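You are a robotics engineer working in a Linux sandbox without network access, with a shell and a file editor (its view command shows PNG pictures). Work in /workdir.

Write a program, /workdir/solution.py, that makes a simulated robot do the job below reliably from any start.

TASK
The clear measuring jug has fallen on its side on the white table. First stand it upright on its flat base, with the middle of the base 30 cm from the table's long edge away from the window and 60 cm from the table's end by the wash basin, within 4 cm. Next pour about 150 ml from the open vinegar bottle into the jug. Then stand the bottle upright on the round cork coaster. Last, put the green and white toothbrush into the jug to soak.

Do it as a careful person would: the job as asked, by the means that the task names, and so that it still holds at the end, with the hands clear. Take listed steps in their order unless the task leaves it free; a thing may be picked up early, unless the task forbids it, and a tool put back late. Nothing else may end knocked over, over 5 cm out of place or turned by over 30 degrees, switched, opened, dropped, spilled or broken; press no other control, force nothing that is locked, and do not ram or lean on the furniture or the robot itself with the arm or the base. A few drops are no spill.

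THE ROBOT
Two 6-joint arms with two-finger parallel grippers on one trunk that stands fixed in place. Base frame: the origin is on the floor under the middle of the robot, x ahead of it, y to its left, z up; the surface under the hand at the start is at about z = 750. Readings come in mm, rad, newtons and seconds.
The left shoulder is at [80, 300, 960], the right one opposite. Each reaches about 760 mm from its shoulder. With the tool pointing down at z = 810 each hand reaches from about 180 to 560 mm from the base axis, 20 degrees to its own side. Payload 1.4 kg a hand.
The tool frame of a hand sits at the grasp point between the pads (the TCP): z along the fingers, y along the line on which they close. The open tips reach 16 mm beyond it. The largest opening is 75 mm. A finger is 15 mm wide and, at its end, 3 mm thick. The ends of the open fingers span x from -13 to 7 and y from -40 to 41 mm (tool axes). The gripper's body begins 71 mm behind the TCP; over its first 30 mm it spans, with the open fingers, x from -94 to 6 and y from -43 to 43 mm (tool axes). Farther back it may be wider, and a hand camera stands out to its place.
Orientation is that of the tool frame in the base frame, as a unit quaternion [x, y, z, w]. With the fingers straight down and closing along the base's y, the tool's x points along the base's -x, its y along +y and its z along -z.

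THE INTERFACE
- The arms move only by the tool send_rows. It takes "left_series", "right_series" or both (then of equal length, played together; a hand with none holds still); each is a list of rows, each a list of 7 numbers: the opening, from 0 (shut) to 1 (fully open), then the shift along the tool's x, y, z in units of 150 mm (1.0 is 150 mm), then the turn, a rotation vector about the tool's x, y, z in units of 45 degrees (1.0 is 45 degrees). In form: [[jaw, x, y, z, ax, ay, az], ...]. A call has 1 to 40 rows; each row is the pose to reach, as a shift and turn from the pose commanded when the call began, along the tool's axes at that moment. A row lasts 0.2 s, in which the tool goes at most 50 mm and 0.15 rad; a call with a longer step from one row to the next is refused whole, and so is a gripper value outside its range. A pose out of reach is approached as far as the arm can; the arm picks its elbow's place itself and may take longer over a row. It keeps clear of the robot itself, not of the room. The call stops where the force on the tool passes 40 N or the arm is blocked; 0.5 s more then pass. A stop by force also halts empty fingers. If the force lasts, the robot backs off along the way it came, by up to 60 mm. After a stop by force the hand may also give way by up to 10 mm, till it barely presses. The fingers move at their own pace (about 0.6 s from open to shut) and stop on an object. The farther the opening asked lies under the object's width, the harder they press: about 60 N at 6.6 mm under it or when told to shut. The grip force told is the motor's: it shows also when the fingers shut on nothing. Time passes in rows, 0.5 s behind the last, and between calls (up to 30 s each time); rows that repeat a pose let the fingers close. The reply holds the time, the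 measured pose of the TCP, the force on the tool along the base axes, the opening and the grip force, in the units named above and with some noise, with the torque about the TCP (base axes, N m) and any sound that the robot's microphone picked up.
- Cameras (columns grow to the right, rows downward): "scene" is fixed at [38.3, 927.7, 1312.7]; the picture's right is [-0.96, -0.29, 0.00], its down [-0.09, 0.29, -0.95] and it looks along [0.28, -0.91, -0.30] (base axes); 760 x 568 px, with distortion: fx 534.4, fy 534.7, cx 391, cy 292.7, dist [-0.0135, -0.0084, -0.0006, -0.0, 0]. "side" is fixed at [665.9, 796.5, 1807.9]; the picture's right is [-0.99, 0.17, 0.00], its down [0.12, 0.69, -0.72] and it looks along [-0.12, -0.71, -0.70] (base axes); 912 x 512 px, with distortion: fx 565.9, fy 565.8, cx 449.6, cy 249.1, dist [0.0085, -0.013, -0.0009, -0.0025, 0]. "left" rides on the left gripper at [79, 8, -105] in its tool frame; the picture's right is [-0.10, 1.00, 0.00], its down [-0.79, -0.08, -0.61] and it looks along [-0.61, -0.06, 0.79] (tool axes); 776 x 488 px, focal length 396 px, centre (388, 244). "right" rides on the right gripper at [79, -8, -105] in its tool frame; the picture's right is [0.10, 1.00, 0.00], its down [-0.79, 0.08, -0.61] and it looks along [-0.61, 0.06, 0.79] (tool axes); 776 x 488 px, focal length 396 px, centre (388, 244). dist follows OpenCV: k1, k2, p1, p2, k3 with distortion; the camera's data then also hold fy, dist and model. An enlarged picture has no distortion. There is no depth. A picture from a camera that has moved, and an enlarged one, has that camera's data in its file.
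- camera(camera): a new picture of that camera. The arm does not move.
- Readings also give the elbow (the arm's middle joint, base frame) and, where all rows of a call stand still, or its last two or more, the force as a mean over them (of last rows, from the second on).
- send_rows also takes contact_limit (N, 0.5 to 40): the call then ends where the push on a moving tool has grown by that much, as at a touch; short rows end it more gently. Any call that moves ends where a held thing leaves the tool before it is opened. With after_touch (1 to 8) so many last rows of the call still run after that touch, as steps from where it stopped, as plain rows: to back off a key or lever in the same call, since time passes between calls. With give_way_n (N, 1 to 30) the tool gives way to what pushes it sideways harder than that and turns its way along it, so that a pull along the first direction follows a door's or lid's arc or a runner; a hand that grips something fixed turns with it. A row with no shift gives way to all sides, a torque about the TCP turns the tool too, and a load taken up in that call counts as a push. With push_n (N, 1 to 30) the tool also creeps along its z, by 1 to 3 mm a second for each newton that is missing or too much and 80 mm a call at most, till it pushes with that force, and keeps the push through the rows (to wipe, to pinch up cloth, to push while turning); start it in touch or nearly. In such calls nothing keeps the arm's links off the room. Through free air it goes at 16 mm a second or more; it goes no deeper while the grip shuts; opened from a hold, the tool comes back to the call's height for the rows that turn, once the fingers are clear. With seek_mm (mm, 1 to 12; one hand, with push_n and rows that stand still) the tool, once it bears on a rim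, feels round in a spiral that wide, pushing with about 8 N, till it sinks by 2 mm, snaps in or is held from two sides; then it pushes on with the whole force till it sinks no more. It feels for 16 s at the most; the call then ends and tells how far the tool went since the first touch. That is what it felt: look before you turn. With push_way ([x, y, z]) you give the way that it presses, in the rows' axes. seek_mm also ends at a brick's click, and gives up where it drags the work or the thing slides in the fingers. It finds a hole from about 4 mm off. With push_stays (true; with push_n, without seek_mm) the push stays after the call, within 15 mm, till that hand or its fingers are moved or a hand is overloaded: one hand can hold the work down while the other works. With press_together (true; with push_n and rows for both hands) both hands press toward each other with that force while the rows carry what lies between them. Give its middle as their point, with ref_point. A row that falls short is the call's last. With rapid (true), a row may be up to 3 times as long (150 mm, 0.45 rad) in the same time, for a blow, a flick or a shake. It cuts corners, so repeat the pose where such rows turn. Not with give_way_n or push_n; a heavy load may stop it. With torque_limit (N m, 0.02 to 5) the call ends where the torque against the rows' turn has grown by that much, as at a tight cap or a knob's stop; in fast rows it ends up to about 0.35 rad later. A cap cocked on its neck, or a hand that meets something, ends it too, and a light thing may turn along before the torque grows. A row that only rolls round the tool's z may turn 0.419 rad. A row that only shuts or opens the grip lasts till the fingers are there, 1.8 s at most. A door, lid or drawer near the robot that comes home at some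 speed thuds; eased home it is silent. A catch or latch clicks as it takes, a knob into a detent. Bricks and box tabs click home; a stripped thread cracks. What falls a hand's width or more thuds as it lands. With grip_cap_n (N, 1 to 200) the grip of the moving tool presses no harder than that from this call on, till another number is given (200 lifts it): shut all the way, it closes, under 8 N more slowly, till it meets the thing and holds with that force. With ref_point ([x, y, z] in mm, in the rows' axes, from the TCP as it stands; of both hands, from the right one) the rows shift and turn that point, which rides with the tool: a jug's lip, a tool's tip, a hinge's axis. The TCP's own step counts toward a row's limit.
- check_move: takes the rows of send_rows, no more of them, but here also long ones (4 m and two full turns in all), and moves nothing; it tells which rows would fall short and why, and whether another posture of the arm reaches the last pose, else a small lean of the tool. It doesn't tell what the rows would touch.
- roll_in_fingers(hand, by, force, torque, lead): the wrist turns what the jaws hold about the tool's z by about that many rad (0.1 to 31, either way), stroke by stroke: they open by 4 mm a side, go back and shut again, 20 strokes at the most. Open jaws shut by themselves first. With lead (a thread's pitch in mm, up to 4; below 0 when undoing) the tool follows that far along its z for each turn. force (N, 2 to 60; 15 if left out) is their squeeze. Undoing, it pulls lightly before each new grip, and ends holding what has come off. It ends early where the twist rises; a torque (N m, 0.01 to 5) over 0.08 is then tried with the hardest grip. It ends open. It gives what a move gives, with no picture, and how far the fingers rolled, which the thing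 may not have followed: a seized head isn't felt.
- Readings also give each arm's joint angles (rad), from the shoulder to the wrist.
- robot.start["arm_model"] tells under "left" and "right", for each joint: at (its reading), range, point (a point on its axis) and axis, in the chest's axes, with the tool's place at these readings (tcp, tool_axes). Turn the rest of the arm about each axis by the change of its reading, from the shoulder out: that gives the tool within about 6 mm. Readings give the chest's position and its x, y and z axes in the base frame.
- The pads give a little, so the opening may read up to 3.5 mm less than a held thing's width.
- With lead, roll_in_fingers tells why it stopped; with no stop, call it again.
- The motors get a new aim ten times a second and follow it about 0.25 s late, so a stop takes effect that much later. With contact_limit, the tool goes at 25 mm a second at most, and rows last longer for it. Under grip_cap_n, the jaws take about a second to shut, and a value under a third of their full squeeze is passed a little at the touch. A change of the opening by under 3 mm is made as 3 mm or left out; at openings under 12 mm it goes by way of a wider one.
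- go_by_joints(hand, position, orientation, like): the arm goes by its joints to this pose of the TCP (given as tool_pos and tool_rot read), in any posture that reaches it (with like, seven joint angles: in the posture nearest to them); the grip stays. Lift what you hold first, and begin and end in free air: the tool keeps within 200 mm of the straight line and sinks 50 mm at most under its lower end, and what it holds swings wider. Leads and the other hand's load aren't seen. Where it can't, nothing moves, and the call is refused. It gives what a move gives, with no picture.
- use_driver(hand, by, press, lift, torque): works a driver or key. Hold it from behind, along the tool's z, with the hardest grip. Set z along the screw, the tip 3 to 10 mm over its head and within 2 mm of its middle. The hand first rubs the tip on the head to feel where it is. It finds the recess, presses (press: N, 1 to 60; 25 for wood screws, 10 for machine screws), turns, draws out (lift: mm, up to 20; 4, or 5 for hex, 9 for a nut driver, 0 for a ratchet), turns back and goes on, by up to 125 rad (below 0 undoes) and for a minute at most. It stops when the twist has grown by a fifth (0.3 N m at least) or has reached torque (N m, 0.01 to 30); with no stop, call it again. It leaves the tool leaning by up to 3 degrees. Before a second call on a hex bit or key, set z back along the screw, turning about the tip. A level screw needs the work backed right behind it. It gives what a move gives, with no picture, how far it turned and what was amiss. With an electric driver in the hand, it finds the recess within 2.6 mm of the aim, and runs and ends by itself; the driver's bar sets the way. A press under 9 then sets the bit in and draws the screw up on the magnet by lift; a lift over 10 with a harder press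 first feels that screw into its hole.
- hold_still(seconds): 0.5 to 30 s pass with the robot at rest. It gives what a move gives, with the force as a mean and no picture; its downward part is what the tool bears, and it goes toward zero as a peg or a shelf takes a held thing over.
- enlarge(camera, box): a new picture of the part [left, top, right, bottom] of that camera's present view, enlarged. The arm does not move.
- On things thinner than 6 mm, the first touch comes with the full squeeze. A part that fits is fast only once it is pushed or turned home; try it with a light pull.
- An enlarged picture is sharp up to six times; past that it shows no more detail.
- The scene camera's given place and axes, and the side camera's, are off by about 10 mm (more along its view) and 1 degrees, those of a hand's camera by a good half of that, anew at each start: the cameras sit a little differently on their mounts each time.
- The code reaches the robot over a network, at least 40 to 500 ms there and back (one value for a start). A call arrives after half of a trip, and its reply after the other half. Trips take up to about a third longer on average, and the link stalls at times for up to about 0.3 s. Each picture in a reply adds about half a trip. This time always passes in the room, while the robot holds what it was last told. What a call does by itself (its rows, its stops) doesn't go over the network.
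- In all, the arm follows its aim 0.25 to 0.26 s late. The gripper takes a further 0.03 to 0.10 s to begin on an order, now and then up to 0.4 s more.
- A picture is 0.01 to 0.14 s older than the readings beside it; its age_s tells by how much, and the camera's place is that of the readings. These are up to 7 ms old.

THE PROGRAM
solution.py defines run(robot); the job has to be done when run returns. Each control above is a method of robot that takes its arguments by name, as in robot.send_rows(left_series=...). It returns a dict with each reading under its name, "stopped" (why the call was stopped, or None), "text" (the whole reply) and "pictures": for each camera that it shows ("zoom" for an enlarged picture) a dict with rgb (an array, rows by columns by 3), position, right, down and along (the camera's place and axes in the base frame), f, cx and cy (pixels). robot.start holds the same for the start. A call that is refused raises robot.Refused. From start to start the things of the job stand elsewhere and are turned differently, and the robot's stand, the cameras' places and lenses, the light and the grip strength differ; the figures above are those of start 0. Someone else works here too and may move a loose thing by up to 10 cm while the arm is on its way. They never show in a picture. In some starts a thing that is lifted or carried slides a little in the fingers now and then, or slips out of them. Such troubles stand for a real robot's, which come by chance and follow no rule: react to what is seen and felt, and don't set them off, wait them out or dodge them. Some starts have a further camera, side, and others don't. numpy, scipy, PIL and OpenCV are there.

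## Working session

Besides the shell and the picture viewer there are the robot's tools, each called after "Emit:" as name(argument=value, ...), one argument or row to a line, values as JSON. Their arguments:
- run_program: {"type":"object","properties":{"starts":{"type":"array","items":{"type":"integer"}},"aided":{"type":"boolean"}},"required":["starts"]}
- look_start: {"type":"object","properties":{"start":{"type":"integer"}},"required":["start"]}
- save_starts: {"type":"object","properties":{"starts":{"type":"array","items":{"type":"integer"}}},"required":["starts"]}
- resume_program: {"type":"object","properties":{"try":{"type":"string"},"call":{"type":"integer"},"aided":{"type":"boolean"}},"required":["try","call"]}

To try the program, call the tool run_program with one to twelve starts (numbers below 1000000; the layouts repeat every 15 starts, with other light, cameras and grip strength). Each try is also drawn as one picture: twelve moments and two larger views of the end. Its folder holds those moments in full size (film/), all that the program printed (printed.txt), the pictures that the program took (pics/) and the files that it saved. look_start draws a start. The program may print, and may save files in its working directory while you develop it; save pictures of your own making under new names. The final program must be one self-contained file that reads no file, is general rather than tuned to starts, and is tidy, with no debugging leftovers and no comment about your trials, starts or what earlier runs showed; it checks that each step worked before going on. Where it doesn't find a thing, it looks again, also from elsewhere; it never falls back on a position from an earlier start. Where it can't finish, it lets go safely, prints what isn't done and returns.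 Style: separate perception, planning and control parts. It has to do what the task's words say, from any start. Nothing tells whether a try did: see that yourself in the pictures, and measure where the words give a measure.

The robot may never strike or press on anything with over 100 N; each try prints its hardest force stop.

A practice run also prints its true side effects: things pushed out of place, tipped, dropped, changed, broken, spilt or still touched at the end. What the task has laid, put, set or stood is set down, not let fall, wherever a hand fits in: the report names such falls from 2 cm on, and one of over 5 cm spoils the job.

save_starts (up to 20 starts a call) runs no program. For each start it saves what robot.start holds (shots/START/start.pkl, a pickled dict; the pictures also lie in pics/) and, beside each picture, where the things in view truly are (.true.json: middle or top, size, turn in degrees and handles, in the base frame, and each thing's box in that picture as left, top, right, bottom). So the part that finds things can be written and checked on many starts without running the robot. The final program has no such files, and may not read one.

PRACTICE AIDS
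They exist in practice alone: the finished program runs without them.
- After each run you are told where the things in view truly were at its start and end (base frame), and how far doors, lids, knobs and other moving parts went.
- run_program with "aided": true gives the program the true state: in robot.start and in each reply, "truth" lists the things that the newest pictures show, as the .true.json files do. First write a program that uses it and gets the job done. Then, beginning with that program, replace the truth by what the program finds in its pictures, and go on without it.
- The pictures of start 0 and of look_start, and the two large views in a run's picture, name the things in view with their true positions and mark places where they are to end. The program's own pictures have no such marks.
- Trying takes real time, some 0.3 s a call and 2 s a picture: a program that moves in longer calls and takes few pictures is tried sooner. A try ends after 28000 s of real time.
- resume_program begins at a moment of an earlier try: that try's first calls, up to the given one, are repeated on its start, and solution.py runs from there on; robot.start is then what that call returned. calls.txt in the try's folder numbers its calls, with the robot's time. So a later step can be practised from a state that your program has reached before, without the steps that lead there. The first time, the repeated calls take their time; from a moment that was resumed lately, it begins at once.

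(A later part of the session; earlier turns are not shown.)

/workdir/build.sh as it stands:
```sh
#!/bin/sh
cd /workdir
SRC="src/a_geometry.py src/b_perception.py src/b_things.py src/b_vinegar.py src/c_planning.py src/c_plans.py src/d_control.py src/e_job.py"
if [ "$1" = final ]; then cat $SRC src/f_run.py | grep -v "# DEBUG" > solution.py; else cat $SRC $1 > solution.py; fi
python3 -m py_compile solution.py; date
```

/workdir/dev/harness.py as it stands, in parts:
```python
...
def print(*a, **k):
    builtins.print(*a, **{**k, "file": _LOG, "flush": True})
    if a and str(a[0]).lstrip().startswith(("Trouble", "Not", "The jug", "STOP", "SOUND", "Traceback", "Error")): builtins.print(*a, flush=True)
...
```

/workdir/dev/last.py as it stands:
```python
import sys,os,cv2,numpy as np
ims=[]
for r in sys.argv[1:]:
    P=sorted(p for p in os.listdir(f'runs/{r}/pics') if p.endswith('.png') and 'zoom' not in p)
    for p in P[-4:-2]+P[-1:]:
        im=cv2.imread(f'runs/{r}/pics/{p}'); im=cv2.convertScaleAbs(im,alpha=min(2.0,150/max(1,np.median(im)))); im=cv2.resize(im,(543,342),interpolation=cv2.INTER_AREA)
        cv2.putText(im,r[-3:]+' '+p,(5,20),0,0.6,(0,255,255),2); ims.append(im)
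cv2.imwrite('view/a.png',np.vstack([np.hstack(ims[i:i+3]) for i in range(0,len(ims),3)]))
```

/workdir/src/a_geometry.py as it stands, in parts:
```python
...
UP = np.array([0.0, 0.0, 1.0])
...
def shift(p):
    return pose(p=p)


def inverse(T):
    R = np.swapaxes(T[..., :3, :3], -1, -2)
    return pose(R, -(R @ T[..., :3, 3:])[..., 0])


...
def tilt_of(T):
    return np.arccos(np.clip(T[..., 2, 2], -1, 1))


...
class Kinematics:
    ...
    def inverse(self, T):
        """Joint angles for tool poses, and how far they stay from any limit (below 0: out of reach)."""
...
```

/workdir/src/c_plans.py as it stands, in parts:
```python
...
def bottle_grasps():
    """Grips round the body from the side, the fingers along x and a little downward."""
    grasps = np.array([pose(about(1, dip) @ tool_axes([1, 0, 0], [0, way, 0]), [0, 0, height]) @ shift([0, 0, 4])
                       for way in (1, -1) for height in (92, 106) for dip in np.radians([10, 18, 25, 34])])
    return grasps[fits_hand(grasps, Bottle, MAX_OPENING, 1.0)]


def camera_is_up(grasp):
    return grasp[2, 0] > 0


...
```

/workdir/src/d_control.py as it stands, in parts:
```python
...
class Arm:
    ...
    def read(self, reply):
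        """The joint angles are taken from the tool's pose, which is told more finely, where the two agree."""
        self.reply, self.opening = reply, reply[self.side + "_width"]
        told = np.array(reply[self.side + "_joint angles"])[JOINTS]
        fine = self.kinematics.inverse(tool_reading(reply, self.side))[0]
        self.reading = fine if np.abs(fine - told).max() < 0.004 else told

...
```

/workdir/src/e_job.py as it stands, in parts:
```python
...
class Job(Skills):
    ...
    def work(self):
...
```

View /workdir/view/a.png

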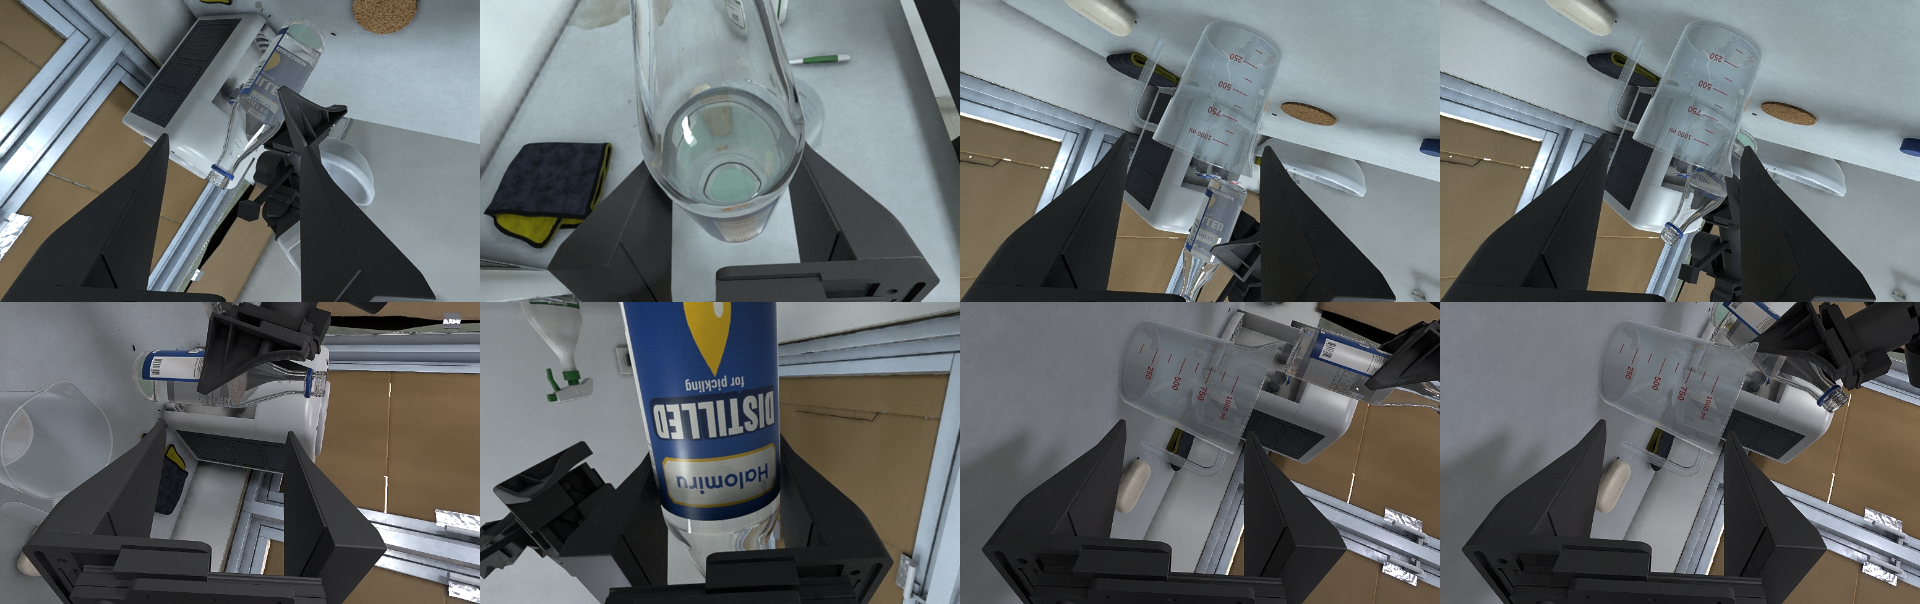

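Emit:
run_program(
  starts=[120,121,122,123,124],
)

```text
start 120: the program ran to its end; ended at 573 s after 234 calls; force stops 0; side effects: none; picture: runs/050_start120/film.png
truly, at the start (base frame, mm): measuring jug middle [423.0, -133.0, 798.0], turned -81.0 degrees; white table top [720.0, -90.0, 750.0], turned -90.0 degrees; vinegar bottle middle [300.0, 162.0, 866.0], turned -118.0 degrees; coaster middle [383.0, 290.0, 753.0], turned -91.0 degrees; old toothbrush middle [299.0, -124.0, 758.0], turned 55.0 degrees; spray bottle middle [435.0, -370.0, 885.0], turned -20.0 degrees; lid middle [250.0, 270.0, 759.0], turned -90.0 degrees; dry dropping middle [611.0, 328.0, 752.0], turned -35.0 degrees; blue cold water paddle middle [750.0, 348.0, 950.0], turned to -0.0 degrees (shut 0.0, open 20.0); red hot water paddle middle [754.0, 451.0, 950.0], turned to -0.0 degrees (shut 0.0, open 20.0); drip tray grille middle [782.0, 402.0, 778.0], turned -92.0 degrees; drip tray middle [782.0, 402.0, 768.0], turned -92.0 degrees; bar of soap middle [649.0, -70.0, 765.0], turned -90.0 degrees
truly, at the end (base frame, mm): measuring jug middle [514.0, 46.0, 822.0], turned -18.0 degrees; white table top [720.0, -90.0, 750.0], turned -90.0 degrees; vinegar bottle middle [383.0, 286.0, 872.0], turned -96.0 degrees; coaster middle [385.0, 290.0, 753.0], turned -91.0 degrees; old toothbrush middle [510.0, 47.0, 838.0], turned 138.0 degrees; spray bottle trigger middle [400.0, -358.0, 975.0], turned to -0.0 degrees (shut 0.0, open 20.0); spray bottle middle [435.0, -370.0, 885.0], turned -20.0 degrees; lid middle [250.0, 270.0, 759.0], turned -90.0 degrees
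truly, parts that move: blue cold water paddle turns from 0 (shut) to 20 (open) degrees: -0 at the start, -0 to -0 on the way, -0 at the end; red hot water paddle turns from 0 (shut) to 20 (open) degrees: -0 at the start, -0 to -0 on the way, -0 at the end; spray bottle trigger turns from 0 (shut) to 20 (open) degrees: -0 at the start, -0 to -0 on the way, -0 at the end
The jug holds about 148 ml.

start 121: the program ran to its end; ended at 631 s after 278 calls; force stops 0; side effects: none; picture: runs/050_start121/film.png
truly, at the start (base frame, mm): measuring jug middle [466.0, -180.0, 803.0], turned -88.0 degrees; white table top [770.0, -140.0, 750.0], turned -90.0 degrees; vinegar bottle middle [405.0, 126.0, 866.0], turned 117.0 degrees; coaster middle [455.0, 314.0, 753.0], turned -161.0 degrees; old toothbrush middle [394.0, -237.0, 758.0], turned -99.0 degrees; lid middle [414.0, 220.0, 759.0], turned -90.0 degrees; spray bottle trigger middle [565.0, -408.0, 975.0], turned to -0.0 degrees (shut 0.0, open 20.0); spray bottle middle [600.0, -420.0, 885.0], turned -20.0 degrees; dry dropping middle [661.0, 278.0, 752.0], turned -35.0 degrees; bar of soap middle [699.0, -120.0, 765.0], turned -90.0 degrees; blue cold water paddle middle [800.0, 298.0, 950.0], turned to -0.0 degrees (shut 0.0, open 20.0); red hot water paddle middle [804.0, 401.0, 950.0], turned to -0.0 degrees (shut 0.0, open 20.0)
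truly, at the end (base frame, mm): measuring jug middle [562.0, -14.0, 822.0], turned -58.0 degrees; white table top [770.0, -140.0, 750.0], turned -90.0 degrees; vinegar bottle middle [455.0, 307.0, 872.0], turned 153.0 degrees; coaster middle [461.0, 316.0, 753.0], turned -162.0 degrees; old toothbrush middle [563.0, 3.0, 838.0], turned -161.0 degrees; spray bottle trigger middle [565.0, -408.0, 975.0], turned to -0.0 degrees (shut 0.0, open 20.0)
truly, parts that move: spray bottle trigger turns from 0 (shut) to 20 (open) degrees: -0 at the start, -0 to -0 on the way, -0 at the end; blue cold water paddle turns from 0 (shut) to 20 (open) degrees: -0 at the start, -0 to -0 on the way, -0 at the end; red hot water paddle turns from 0 (shut) to 20 (open) degrees: -0 at the start, -0 to -0 on the way, -0 at the end
Trouble: the right arm was stopped: stopped in row 6 (right hand): the held thing left the tool; the commanded pose is now the measured one
The jug holds about 163 ml.

start 122: the program ran to its end; ended at 549 s after 230 calls; force stops 0; side effects: none; picture: runs/050_start122/film.png
truly, at the start (base frame, mm): measuring jug middle [423.0, -133.0, 798.0], turned -81.0 degrees; white table top [720.0, -90.0, 750.0], turned -90.0 degrees; vinegar bottle middle [527.0, 193.0, 866.0], turned 83.0 degrees; coaster middle [482.0, 493.0, 753.0], turned -82.0 degrees; old toothbrush middle [288.0, -209.0, 758.0], turned -63.0 degrees; lid middle [330.0, 323.0, 759.0], turned -90.0 degrees; spray bottle trigger middle [480.0, -305.0, 975.0], turned to -0.0 degrees (shut 0.0, open 20.0); spray bottle middle [515.0, -317.0, 885.0], turned -20.0 degrees; dry dropping middle [611.0, 328.0, 752.0], turned -35.0 degrees; blue cold water paddle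 middle [750.0, 348.0, 950.0], turned to -0.0 degrees (shut 0.0, open 20.0); red hot water paddle middle [754.0, 451.0, 950.0], turned to -0.0 degrees (shut 0.0, open 20.0); drip tray grille middle [782.0, 402.0, 778.0], turned -92.0 degrees; drip tray middle [782.0, 402.0, 768.0], turned -92.0 degrees; bar of soap middle [649.0, -70.0, 765.0], turned -90.0 degrees
truly, at the end (base frame, mm): measuring jug middle [516.0, 57.0, 822.0], turned 30.0 degrees; white table top [720.0, -90.0, 750.0], turned -90.0 degrees; vinegar bottle middle [487.0, 497.0, 872.0], turned 134.0 degrees; coaster middle [483.0, 493.0, 753.0], turned -82.0 degrees; old toothbrush middle [504.0, 60.0, 838.0], turned -100.0 degrees; spray bottle trigger middle [480.0, -305.0, 975.0], turned to -0.0 degrees (shut 0.0, open 20.0); spray bottle middle [515.0, -317.0, 885.0], turned -20.0 degrees; lid middle [330.0, 323.0, 759.0], turned -90.0 degrees
truly, parts that move: spray bottle trigger turns from 0 (shut) to 20 (open) degrees: -0 at the start, -0 to -0 on the way, -0 at the end; blue cold water paddle turns from 0 (shut) to 20 (open) degrees: -0 at the start, -0 to -0 on the way, -0 at the end; red hot water paddle turns from 0 (shut) to 20 (open) degrees: -0 at the start, -0 to -0 on the way, -0 at the end
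The jug holds about 153 ml.

start 123: the program ran to its end; ended at 662 s after 265 calls; force stops 0; side effects: none; picture: runs/050_start123/film.png
truly, at the start (base frame, mm): measuring jug middle [375.0, -128.0, 798.0], turned -82.0 degrees; white table top [670.0, -90.0, 750.0], turned -90.0 degrees; vinegar bottle middle [310.0, 162.0, 866.0], turned 109.0 degrees; coaster middle [460.0, 278.0, 753.0], turned 171.0 degrees; old toothbrush middle [382.0, -175.0, 758.0], turned 6.0 degrees; spray bottle middle [465.0, -321.0, 885.0], turned -20.0 degrees; lid middle [280.0, 319.0, 759.0], turned -90.0 degrees; dry dropping middle [561.0, 328.0, 752.0], turned -35.0 degrees; bar of soap middle [599.0, -70.0, 765.0], turned -90.0 degrees; blue cold water paddle middle [700.0, 348.0, 950.0], turned to -0.0 degrees (shut 0.0, open 20.0); red hot water paddle middle [704.0, 451.0, 950.0], turned to -0.0 degrees (shut 0.0, open 20.0); drip tray grille middle [732.0, 402.0, 778.0], turned -92.0 degrees; drip tray middle [732.0, 402.0, 768.0], turned -92.0 degrees; dry dropping middle [727.0, 470.0, 1135.0], turned -39.0 degrees
truly, at the end (base frame, mm): measuring jug middle [462.0, 36.0, 822.0], turned -50.0 degrees; white table top [670.0, -90.0, 750.0], turned -90.0 degrees; vinegar bottle middle [459.0, 266.0, 872.0], turned 126.0 degrees; coaster middle [461.0, 277.0, 753.0], turned 171.0 degrees; old toothbrush middle [444.0, 37.0, 835.0], turned 37.0 degrees; spray bottle trigger middle [430.0, -309.0, 975.0], turned to -0.0 degrees (shut 0.0, open 20.0); spray bottle middle [465.0, -321.0, 885.0], turned -20.0 degrees; dry dropping middle [727.0, 470.0, 1135.0], turned -39.0 degrees; lid middle [280.0, 319.0, 759.0], turned -90.0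 degrees
truly, parts that move: blue cold water paddle turns from 0 (shut) to 20 (open) degrees: -0 at the start, -0 to -0 on the way, -0 at the end; red hot water paddle turns from 0 (shut) to 20 (open) degrees: -0 at the start, -0 to -0 on the way, -0 at the end; spray bottle trigger turns from 0 (shut) to 20 (open) degrees: -0 at the start, -0 to -0 on the way, -0 at the end
The jug holds about 146 ml.

start 124: the program ran to its end; ended at 554 s after 236 calls; force stops 0; side effects: none; picture: runs/050_start124/film.png
truly, at the start (base frame, mm): measuring jug middle [423.0, -83.0, 798.0], turned -81.0 degrees; white table top [720.0, -40.0, 750.0], turned -90.0 degrees; vinegar bottle middle [446.0, 303.0, 866.0], turned -60.0 degrees; coaster middle [535.0, 468.0, 753.0], turned -92.0 degrees; old toothbrush middle [269.0, -183.0, 758.0], turned 80.0 degrees; spray bottle middle [515.0, -245.0, 885.0], turned -22.0 degrees; spray bottle trigger middle [481.0, -232.0, 975.0], turned to -0.0 degrees (shut 0.0, open 20.0); lid middle [330.0, 394.0, 759.0], turned -90.0 degrees; dispenser plug middle [670.0, -575.0, 930.0], turned 180.0 degrees; bar of soap middle [649.0, -20.0, 765.0], turned -90.0 degrees
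truly, at the end (base frame, mm): measuring jug middle [515.0, 109.0, 822.0], turned 35.0 degrees; white table top [720.0, -40.0, 750.0], turned -90.0 degrees; vinegar bottle middle [536.0, 465.0, 872.0], turned -50.0 degrees; coaster middle [536.0, 468.0, 753.0], turned -92.0 degrees; old toothbrush middle [500.0, 110.0, 837.0], turned -56.0 degrees; spray bottle trigger middle [481.0, -232.0, 975.0], turned to -0.0 degrees (shut 0.0, open 20.0); spray bottle middle [515.0, -245.0, 885.0], turned -22.0 degrees; lid middle [330.0, 394.0, 759.0], turned -90.0 degrees
truly, parts that move: spray bottle trigger turns from 0 (shut) to 20 (open) degrees: -0 at the start, -0 to -0 on the way, -0 at the end; blue cold water paddle turns from 0 (shut) to 20 (open) degrees: -0 at the start, -0 to -0 on the way, -0 at the end; red hot water paddle turns from 0 (shut) to 20 (open) degrees: -0 at the start, -0 to -0 on the way, -0 at the end
The jug holds about 142 ml.
```

```bash
cd /workdir; cat dev/lev.py | head -20; python3 dev/last.py 050_start120 050_start121 050_start122 050_start123 050_start124; python3 dev/lev.py 050_start120 050_start121 050_start122 050_start123 050_start124
```

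```text
import sys,os,cv2,numpy as np
ims=[]
for r in sys.argv[1:]:
    p=sorted(p for p in os.listdir(f'runs/{r}/pics') if p.endswith('.png') and 'zoom' in p)[-1]
    im=cv2.imread(f'runs/{r}/pics/{p}'); h,w=im.shape[:2]; im=im[:,int(w*0.17):int(w*0.83)]
    g=im.astype(np.float32); m=np.median(g); im=np.clip((g-m)*2.2+150,0,255).astype(np.uint8); im=cv2.resize(im,(540,515),interpolation=cv2.INTER_AREA)
    cv2.putText(im,r[-3:]+' '+p,(5,20),0,0.6,(0,255,255),2); ims.append(im)
while len(ims)%3: ims.append(np.zeros_like(ims[0]))
cv2.imwrite('view/b.png',np.vstack([np.hstack(ims[i:i+3]) for i in range(0,len(ims),3)]))
```

View /workdir/view/a.png

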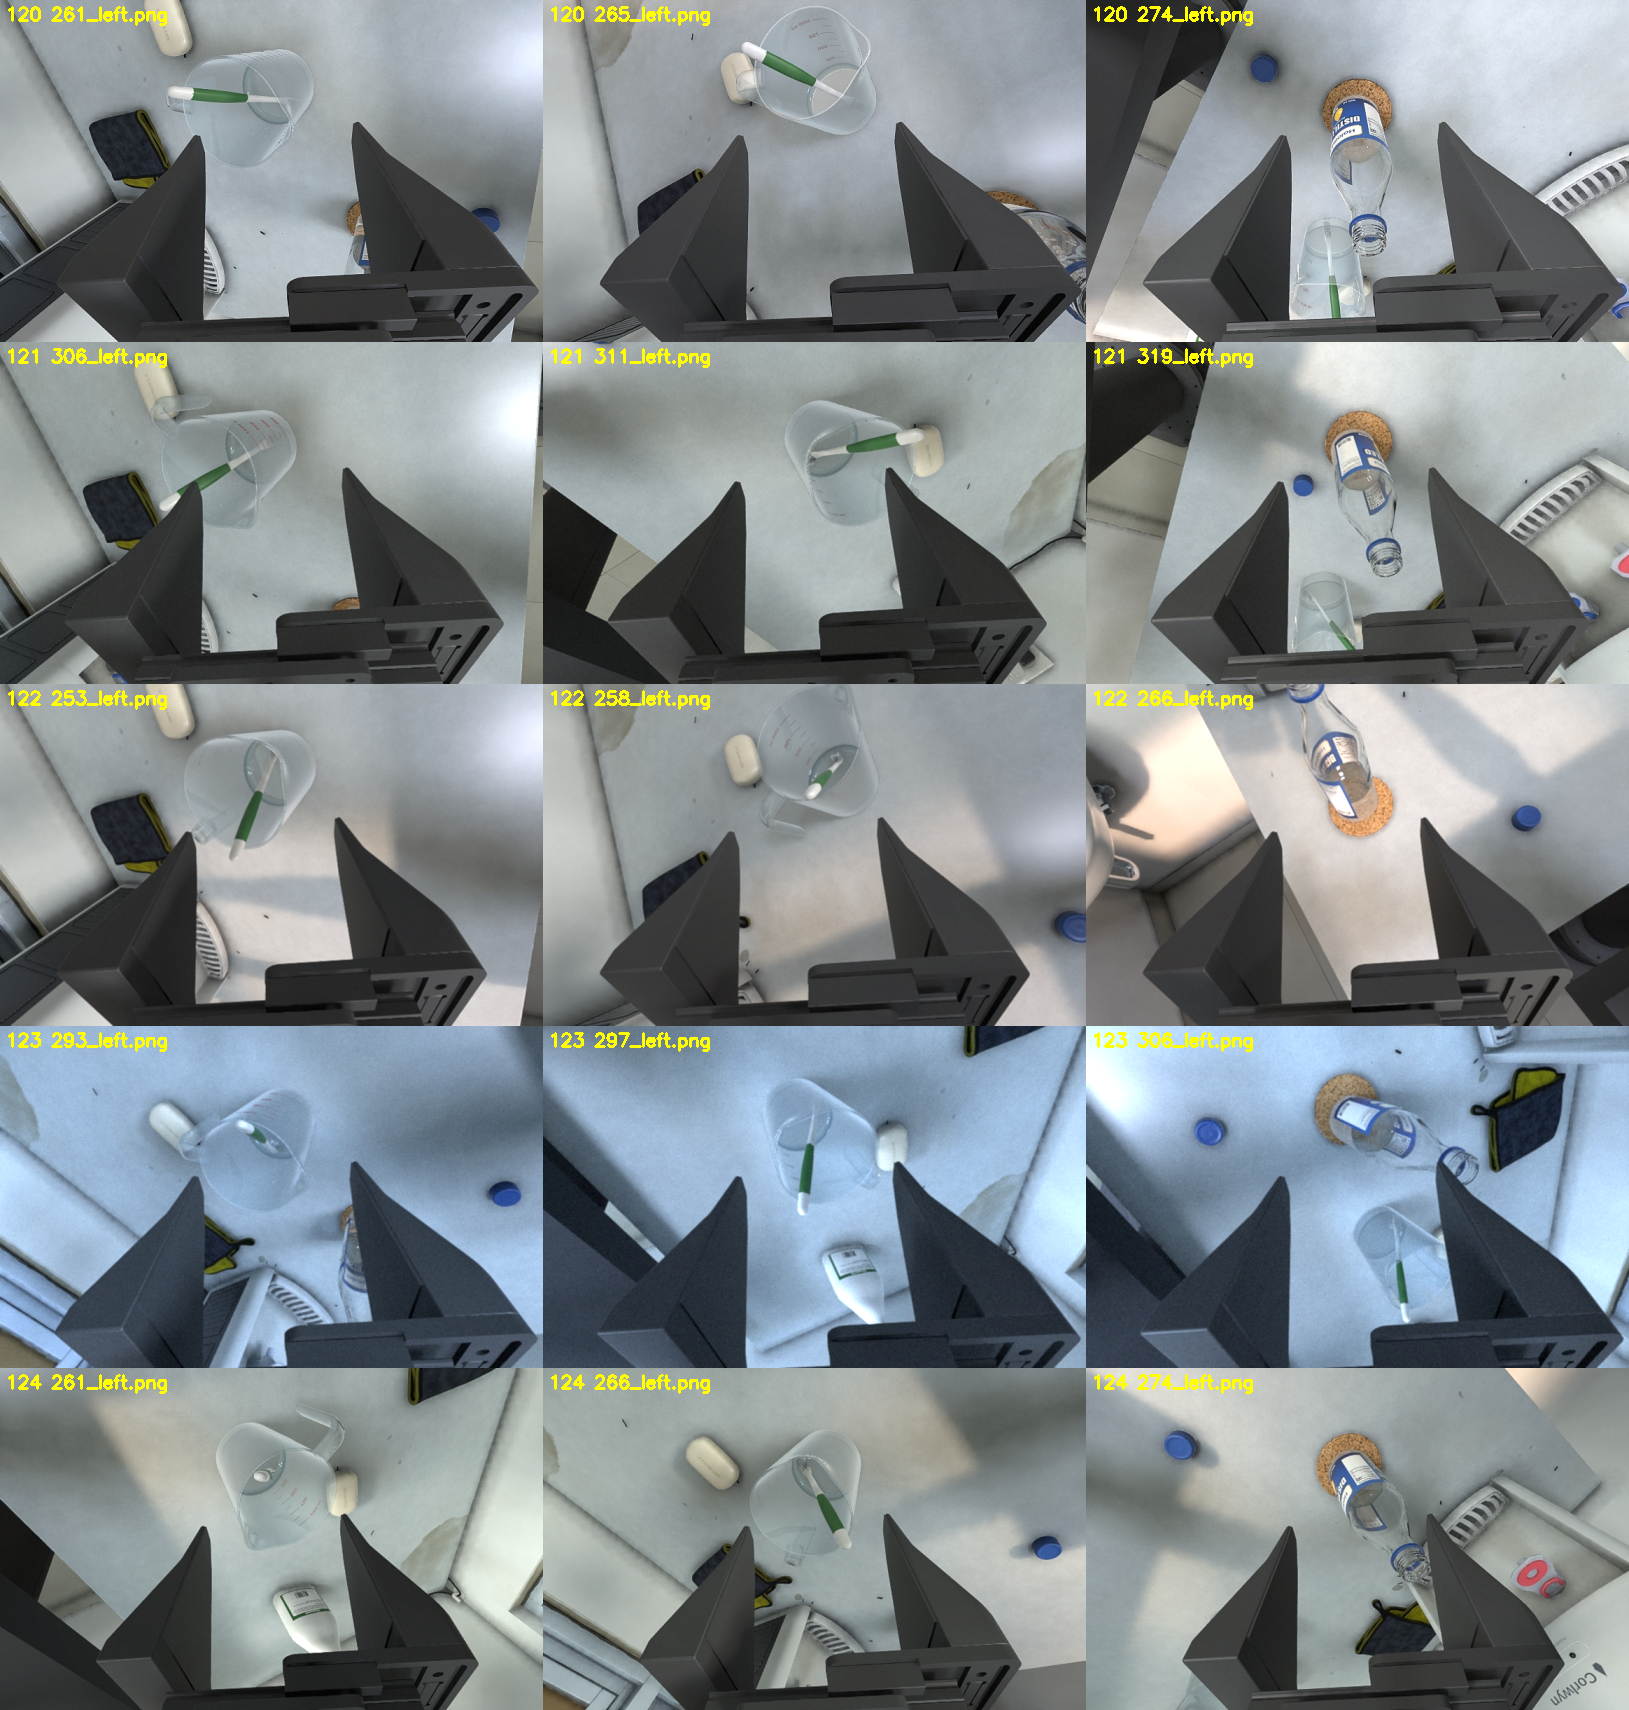

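View /workdir/view/b.png

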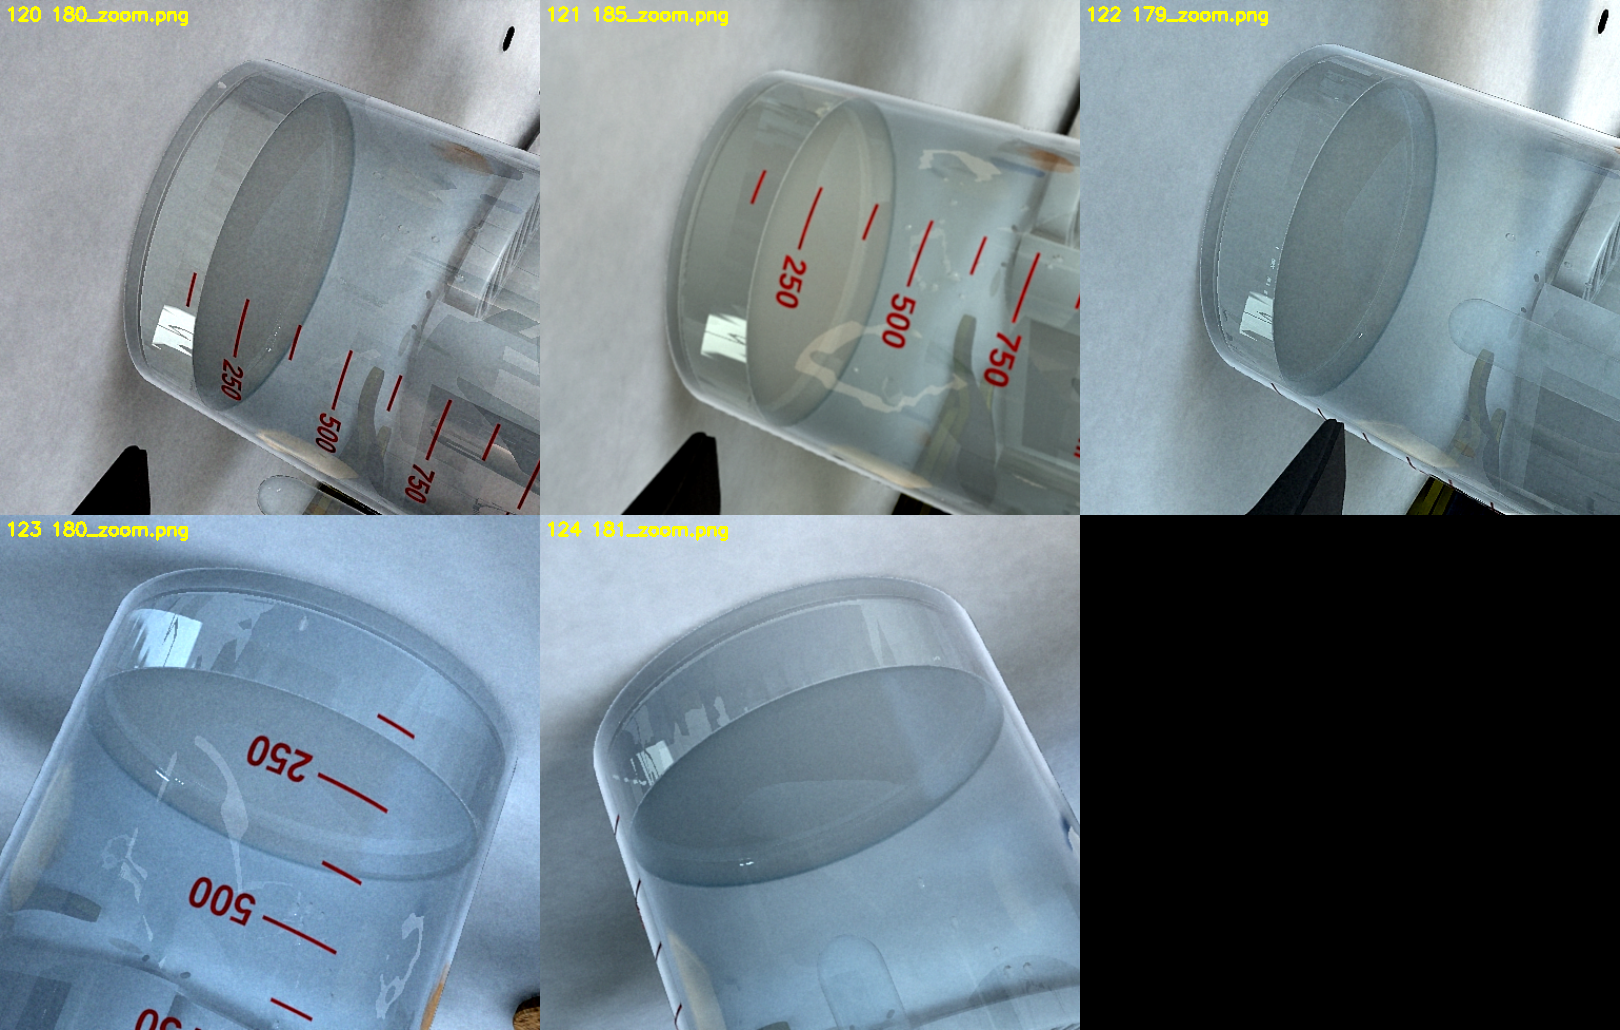

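```bash
cd /workdir; cat > dev/r_high.py <<'E'

class Test(Job):
    takes = 0
    blind = 0

    def take(self, name, arm, options):
        if name != "bottle":
            return super().take(name, arm, options)
        self.takes += 1
        if self.takes > 1:
            super().take(name, arm, options)
            print("TEST: taken again", inverse(arm.held)[2, 3])
            raise KeyboardInterrupt
        high = [(r, shift((133 - g[2, 3]) * UP) @ g) for r, g in options]
        super().take(name, arm, high)
        up = options[0][1][2, 3]
        arm.held = arm.held @ shift((133 - up) * UP)
        self.blind = 1 if camera_is_up(inverse(arm.held)) else 0
        print("TEST: believed", inverse(arm.held)[2, 3], "blind", self.blind, arm.opening)
        return arm

    def holds_badly(self, arm):
        print("TEST: pads at", round(inverse(arm.held)[2, 3]), "tilt", round(np.degrees(tilt_of(arm.pose @ arm.held))))
        if self.blind:
            self.blind -= 1
            return False
        return super().holds_badly(arm)


def run(robot):
    job = Test(robot)
    try:
        job.work()
    except KeyboardInterrupt:
        pass
E
./build.sh dev/r_high.py; python3 - <<'E'
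exec(open('/workdir/dev/off.py').read())
g=bottle_grasps()[3]; high=shift((133-g[2,3])*UP)@g; held=inverse(high)@shift((133-g[2,3])*UP); print(g[2,3],inverse(held)[2,3])
E
```

```text
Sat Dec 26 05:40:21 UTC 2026
104.76393202250145 104.76393202210014
```

Emit:
run_program(
  starts=[138,133],
  aided=true,
)

```text
start 138: the program ran to its end; ended at 389 s after 160 calls; force stops 0; side effects: vinegar is still touched; picture: runs/051_start138/film.png
truly, at the start (base frame, mm): measuring jug middle [375.0, -128.0, 798.0], turned -82.0 degrees; white table top [670.0, -90.0, 750.0], turned -90.0 degrees; vinegar bottle middle [310.0, 162.0, 866.0], turned 109.0 degrees; coaster middle [460.0, 278.0, 753.0], turned 171.0 degrees; old toothbrush middle [382.0, -175.0, 758.0], turned 6.0 degrees; spray bottle middle [465.0, -321.0, 885.0], turned -20.0 degrees; lid middle [280.0, 319.0, 759.0], turned -90.0 degrees; dry dropping middle [561.0, 328.0, 752.0], turned -35.0 degrees; bar of soap middle [599.0, -70.0, 765.0], turned -90.0 degrees; blue cold water paddle middle [700.0, 348.0, 950.0], turned to -0.0 degrees (shut 0.0, open 20.0); red hot water paddle middle [704.0, 451.0, 950.0], turned to -0.0 degrees (shut 0.0, open 20.0); drip tray grille middle [732.0, 402.0, 778.0], turned -92.0 degrees; drip tray middle [732.0, 402.0, 768.0], turned -92.0 degrees; dry dropping middle [727.0, 470.0, 1135.0], turned -39.0 degrees
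truly, at the end (base frame, mm): measuring jug middle [464.0, 44.0, 822.0], turned -42.0 degrees; white table top [670.0, -90.0, 750.0], turned -90.0 degrees; vinegar bottle middle [314.0, 158.0, 1035.0], turned 107.0 degrees; coaster middle [460.0, 278.0, 753.0], turned 171.0 degrees; old toothbrush middle [382.0, -175.0, 758.0], turned 6.0 degrees; spray bottle trigger middle [430.0, -309.0, 975.0], turned to -0.0 degrees (shut 0.0, open 20.0); lid middle [280.0, 319.0, 759.0], turned -90.0 degrees; spray bottle middle [465.0, -321.0, 885.0], turned -20.0 degrees; blue cold water paddle middle [700.0, 348.0, 950.0], turned to -0.0 degrees (shut 0.0, open 20.0); bar of soap middle [599.0, -70.0, 765.0], turned -90.0 degrees
truly, parts that move: blue cold water paddle turns from 0 (shut) to 20 (open) degrees: -0 at the start, -0 to -0 on the way, -0 at the end; red hot water paddle turns from 0 (shut) to 20 (open) degrees: -0 at the start, -0 to -0 on the way, -0 at the end; spray bottle trigger turns from 0 (shut) to 20 (open) degrees: -0 at the start, -0 to -0 on the way, -0 at the end
  found jug [ 443. -105.  800.] 15 0.43
  found bottle [310. 157. 750.] 15 0.56
  found coaster [462. 274. 750.] 15 0.41
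  found sprayer [ 463. -332.  750.] 15 False
  plans jug [1.0, -1.0]
  move 1.3 load 0.00
  recheck jug [-0.8  0.5  0. ] 0.61 0.62
  lead -0.187
  move 3.8 4.7 2.0 load 0.00
  recheck jug [ 0.8 -1.   0. ] 0.65 0.59
  lead -0.127
  move 1.8 load 0.00
  hold jug False [0. 2. 0.] [0. 1. 1.] 0.58 6.0
  move 2.4 load 0.12
  hold jug True [-2.  2. -2.] [0. 0. 1.] 0.45 6.0
  move 1.9 load 0.12
  down [ 2.   0.6 -0.1] 0.4
  found jug [452.  50. 750.] 2 0.31
  plans bottle [0.89, 0.24]
  move 0.3 load 0.00
  recheck bottle [-0.1  2.2 -1.1] 0.73 0.77
  lead -0.331
  move 1.0 load 0.00
  recheck bottle [-0.   0.4 -0.7] 0.73 0.77
  lead -0.001
  move 1.2 load 0.00
  hold bottle False [ 1. -0.  2.] [ 1. -1.  1.] 0.73 64.0
TEST: believed 104.3095269526561 blind 1 64.0
  hold bottle True [-22.  -1.  11.] [-0. -0. -0.] 0.57 64.0
TEST: pads at 129 tilt 1
  recheck jug [3.9 2.6 0. ] 0.47 1.0
  lead 0.024
  recheck jug [ 0.3  0.8 -0. ] 0.52 0.97
  lead -0.0
  hold bottle True [-1. -1. -3.] [-1.  0.  0.] 0.42 64.0
TEST: pads at 129 tilt 39
The bottle is set down for a firmer hold.
  move 1.3 load 0.96
  hold bottle True [-1.  2.  4.] [ 1. -0.  1.] 0.6 63.6
  move 1.3 load 0.94
  down [ 0.4 -3.   1.8] 1.1
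  found bottle [311. 155. 750.] 2 0.42
  plans bottle [0.89, 0.23]
  move 1.3 load 0.00
  recheck bottle [ 0.3 -0.6 -3.5] 0.77 0.72
  lead -0.348
  move 1.0 load 0.00
  recheck bottle [-0.5  0.6 -1.6] 0.72 0.74
  lead -0.315
  move 1.1 load 0.00
  hold bottle False [ 2. -1. -1.] [0. 0. 0.] 0.81 63.5
TEST: taken again 104.3095269526561

start 133: the program ran to its end; ended at 383 s after 154 calls; force stops 0; side effects: vinegar is still touched; picture: runs/051_start133/film.png
truly, at the start (base frame, mm): measuring jug middle [471.0, -181.0, 798.0], turned -89.0 degrees; white table top [770.0, -140.0, 750.0], turned -90.0 degrees; vinegar bottle middle [345.0, 112.0, 866.0], turned -177.0 degrees; coaster middle [389.0, 331.0, 753.0], turned 74.0 degrees; old toothbrush middle [417.0, -303.0, 758.0], turned -28.0 degrees; lid middle [342.0, 220.0, 759.0], turned -90.0 degrees; spray bottle trigger middle [492.0, -408.0, 975.0], turned to -0.0 degrees (shut 0.0, open 20.0); spray bottle middle [527.0, -420.0, 885.0], turned -20.0 degrees; bar of soap middle [699.0, -120.0, 765.0], turned -90.0 degrees; blue cold water paddle middle [800.0, 298.0, 950.0], turned to -0.0 degrees (shut 0.0, open 20.0); red hot water paddle middle [804.0, 401.0, 950.0], turned to -0.0 degrees (shut 0.0, open 20.0)
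truly, at the end (base frame, mm): measuring jug middle [561.0, -5.0, 822.0], turned -58.0 degrees; white table top [770.0, -140.0, 750.0], turned -90.0 degrees; vinegar bottle middle [347.0, 112.0, 1036.0], turned -178.0 degrees; coaster middle [389.0, 331.0, 753.0], turned 74.0 degrees; old toothbrush middle [417.0, -303.0, 758.0], turned -28.0 degrees; lid middle [342.0, 220.0, 759.0], turned -90.0 degrees; spray bottle trigger middle [492.0, -408.0, 975.0], turned to -0.0 degrees (shut 0.0, open 20.0); spray bottle middle [527.0, -420.0, 885.0], turned -20.0 degrees
truly, parts that move: spray bottle trigger turns from 0 (shut) to 20 (open) degrees: -0 at the start, -0 to -0 on the way, -0 at the end; blue cold water paddle turns from 0 (shut) to 20 (open) degrees: -0 at the start, -0 to -0 on the way, -0 at the end; red hot water paddle turns from 0 (shut) to 20 (open) degrees: -0 at the start, -0 to -0 on the way, -0 at the end
  found jug [ 539. -179.  800.] 15 0.47
  found bottle [349. 104. 750.] 15 0.43
  found coaster [400. 320. 750.] 15 0.42
  found sprayer [ 519. -432.  750.] 15 False
  found brush [ 411. -314.  755.] 15 0.69
  plans jug [1.3, 0.04]
  move 1.9 load 0.00
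  recheck jug [-0.7  1.7  0. ] 0.63 0.62
  lead -0.23
  move 0.5 load 0.00
  recheck jug [-0.   1.3  0. ] 0.57 0.6
  lead -0.092
  move 0.8 load 0.00
  hold jug False [-4.  1.  6.] [ 2. -1. -1.] 0.6 3.9
  move 3.1 load 0.12
  hold jug True [0. 1. 1.] [ 1. -0. -2.] 0.6 3.9
  move 3.0 load 0.12
  down [ 3.  -0.3 -0.8] 0.6
  found jug [554.  -9. 750.] 2 0.4
  plans bottle [0.94, 0.06]
  move 0.6 load 0.00
  recheck bottle [-0.   0.2  0.4] 0.54 0.66
  lead -0.015
  move 0.9 load 0.00
  recheck bottle [-0.8 -1.5 -0.3] 0.58 0.66
  lead -0.007
  move 1.9 load 0.00
  hold bottle False [-0. -0.  3.] [-0. -0.  1.] 0.87 64.2
TEST: believed 104.76393202210014 blind 0 64.2
  hold bottle True [26.  0. 12.] [-0. -0.  0.] 0.64 64.2
TEST: pads at 134 tilt 1
The bottle is set down for a firmer hold.
  move 1.5 load 0.68
  hold bottle True [ 0. -0. -1.] [-0.  0.  1.] 0.6 64.2
  move 1.0 load 0.64
  down [ 2.4 -0.9 -0.5] 0.6
  found bottle [350. 104. 751.] 2 0.48
  plans bottle [0.94, 0.06]
  move 1.7 load 0.00
  recheck bottle [ 0.3 -0.4 -0.9] 0.62 0.74
  lead -0.077
  move 2.2 load 0.00
  recheck bottle [ 0.7 -3.5 -0.4] 0.66 0.7
  lead -0.108
  move 2.3 2.2 4.3 1.3 load 0.00
  hold bottle False [-2. -1. -1.] [-0.  0.  1.] 0.89 63.6
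TEST: taken again 104.76393202210014
```

```bash
cd /workdir; ./build.sh final; cmp solution.py dev/final_v5.py && echo same; cmp solution.py runs/050_start120/solution.py && echo same_as_tried
```

```text
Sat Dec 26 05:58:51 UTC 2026
same
same_as_tried
```

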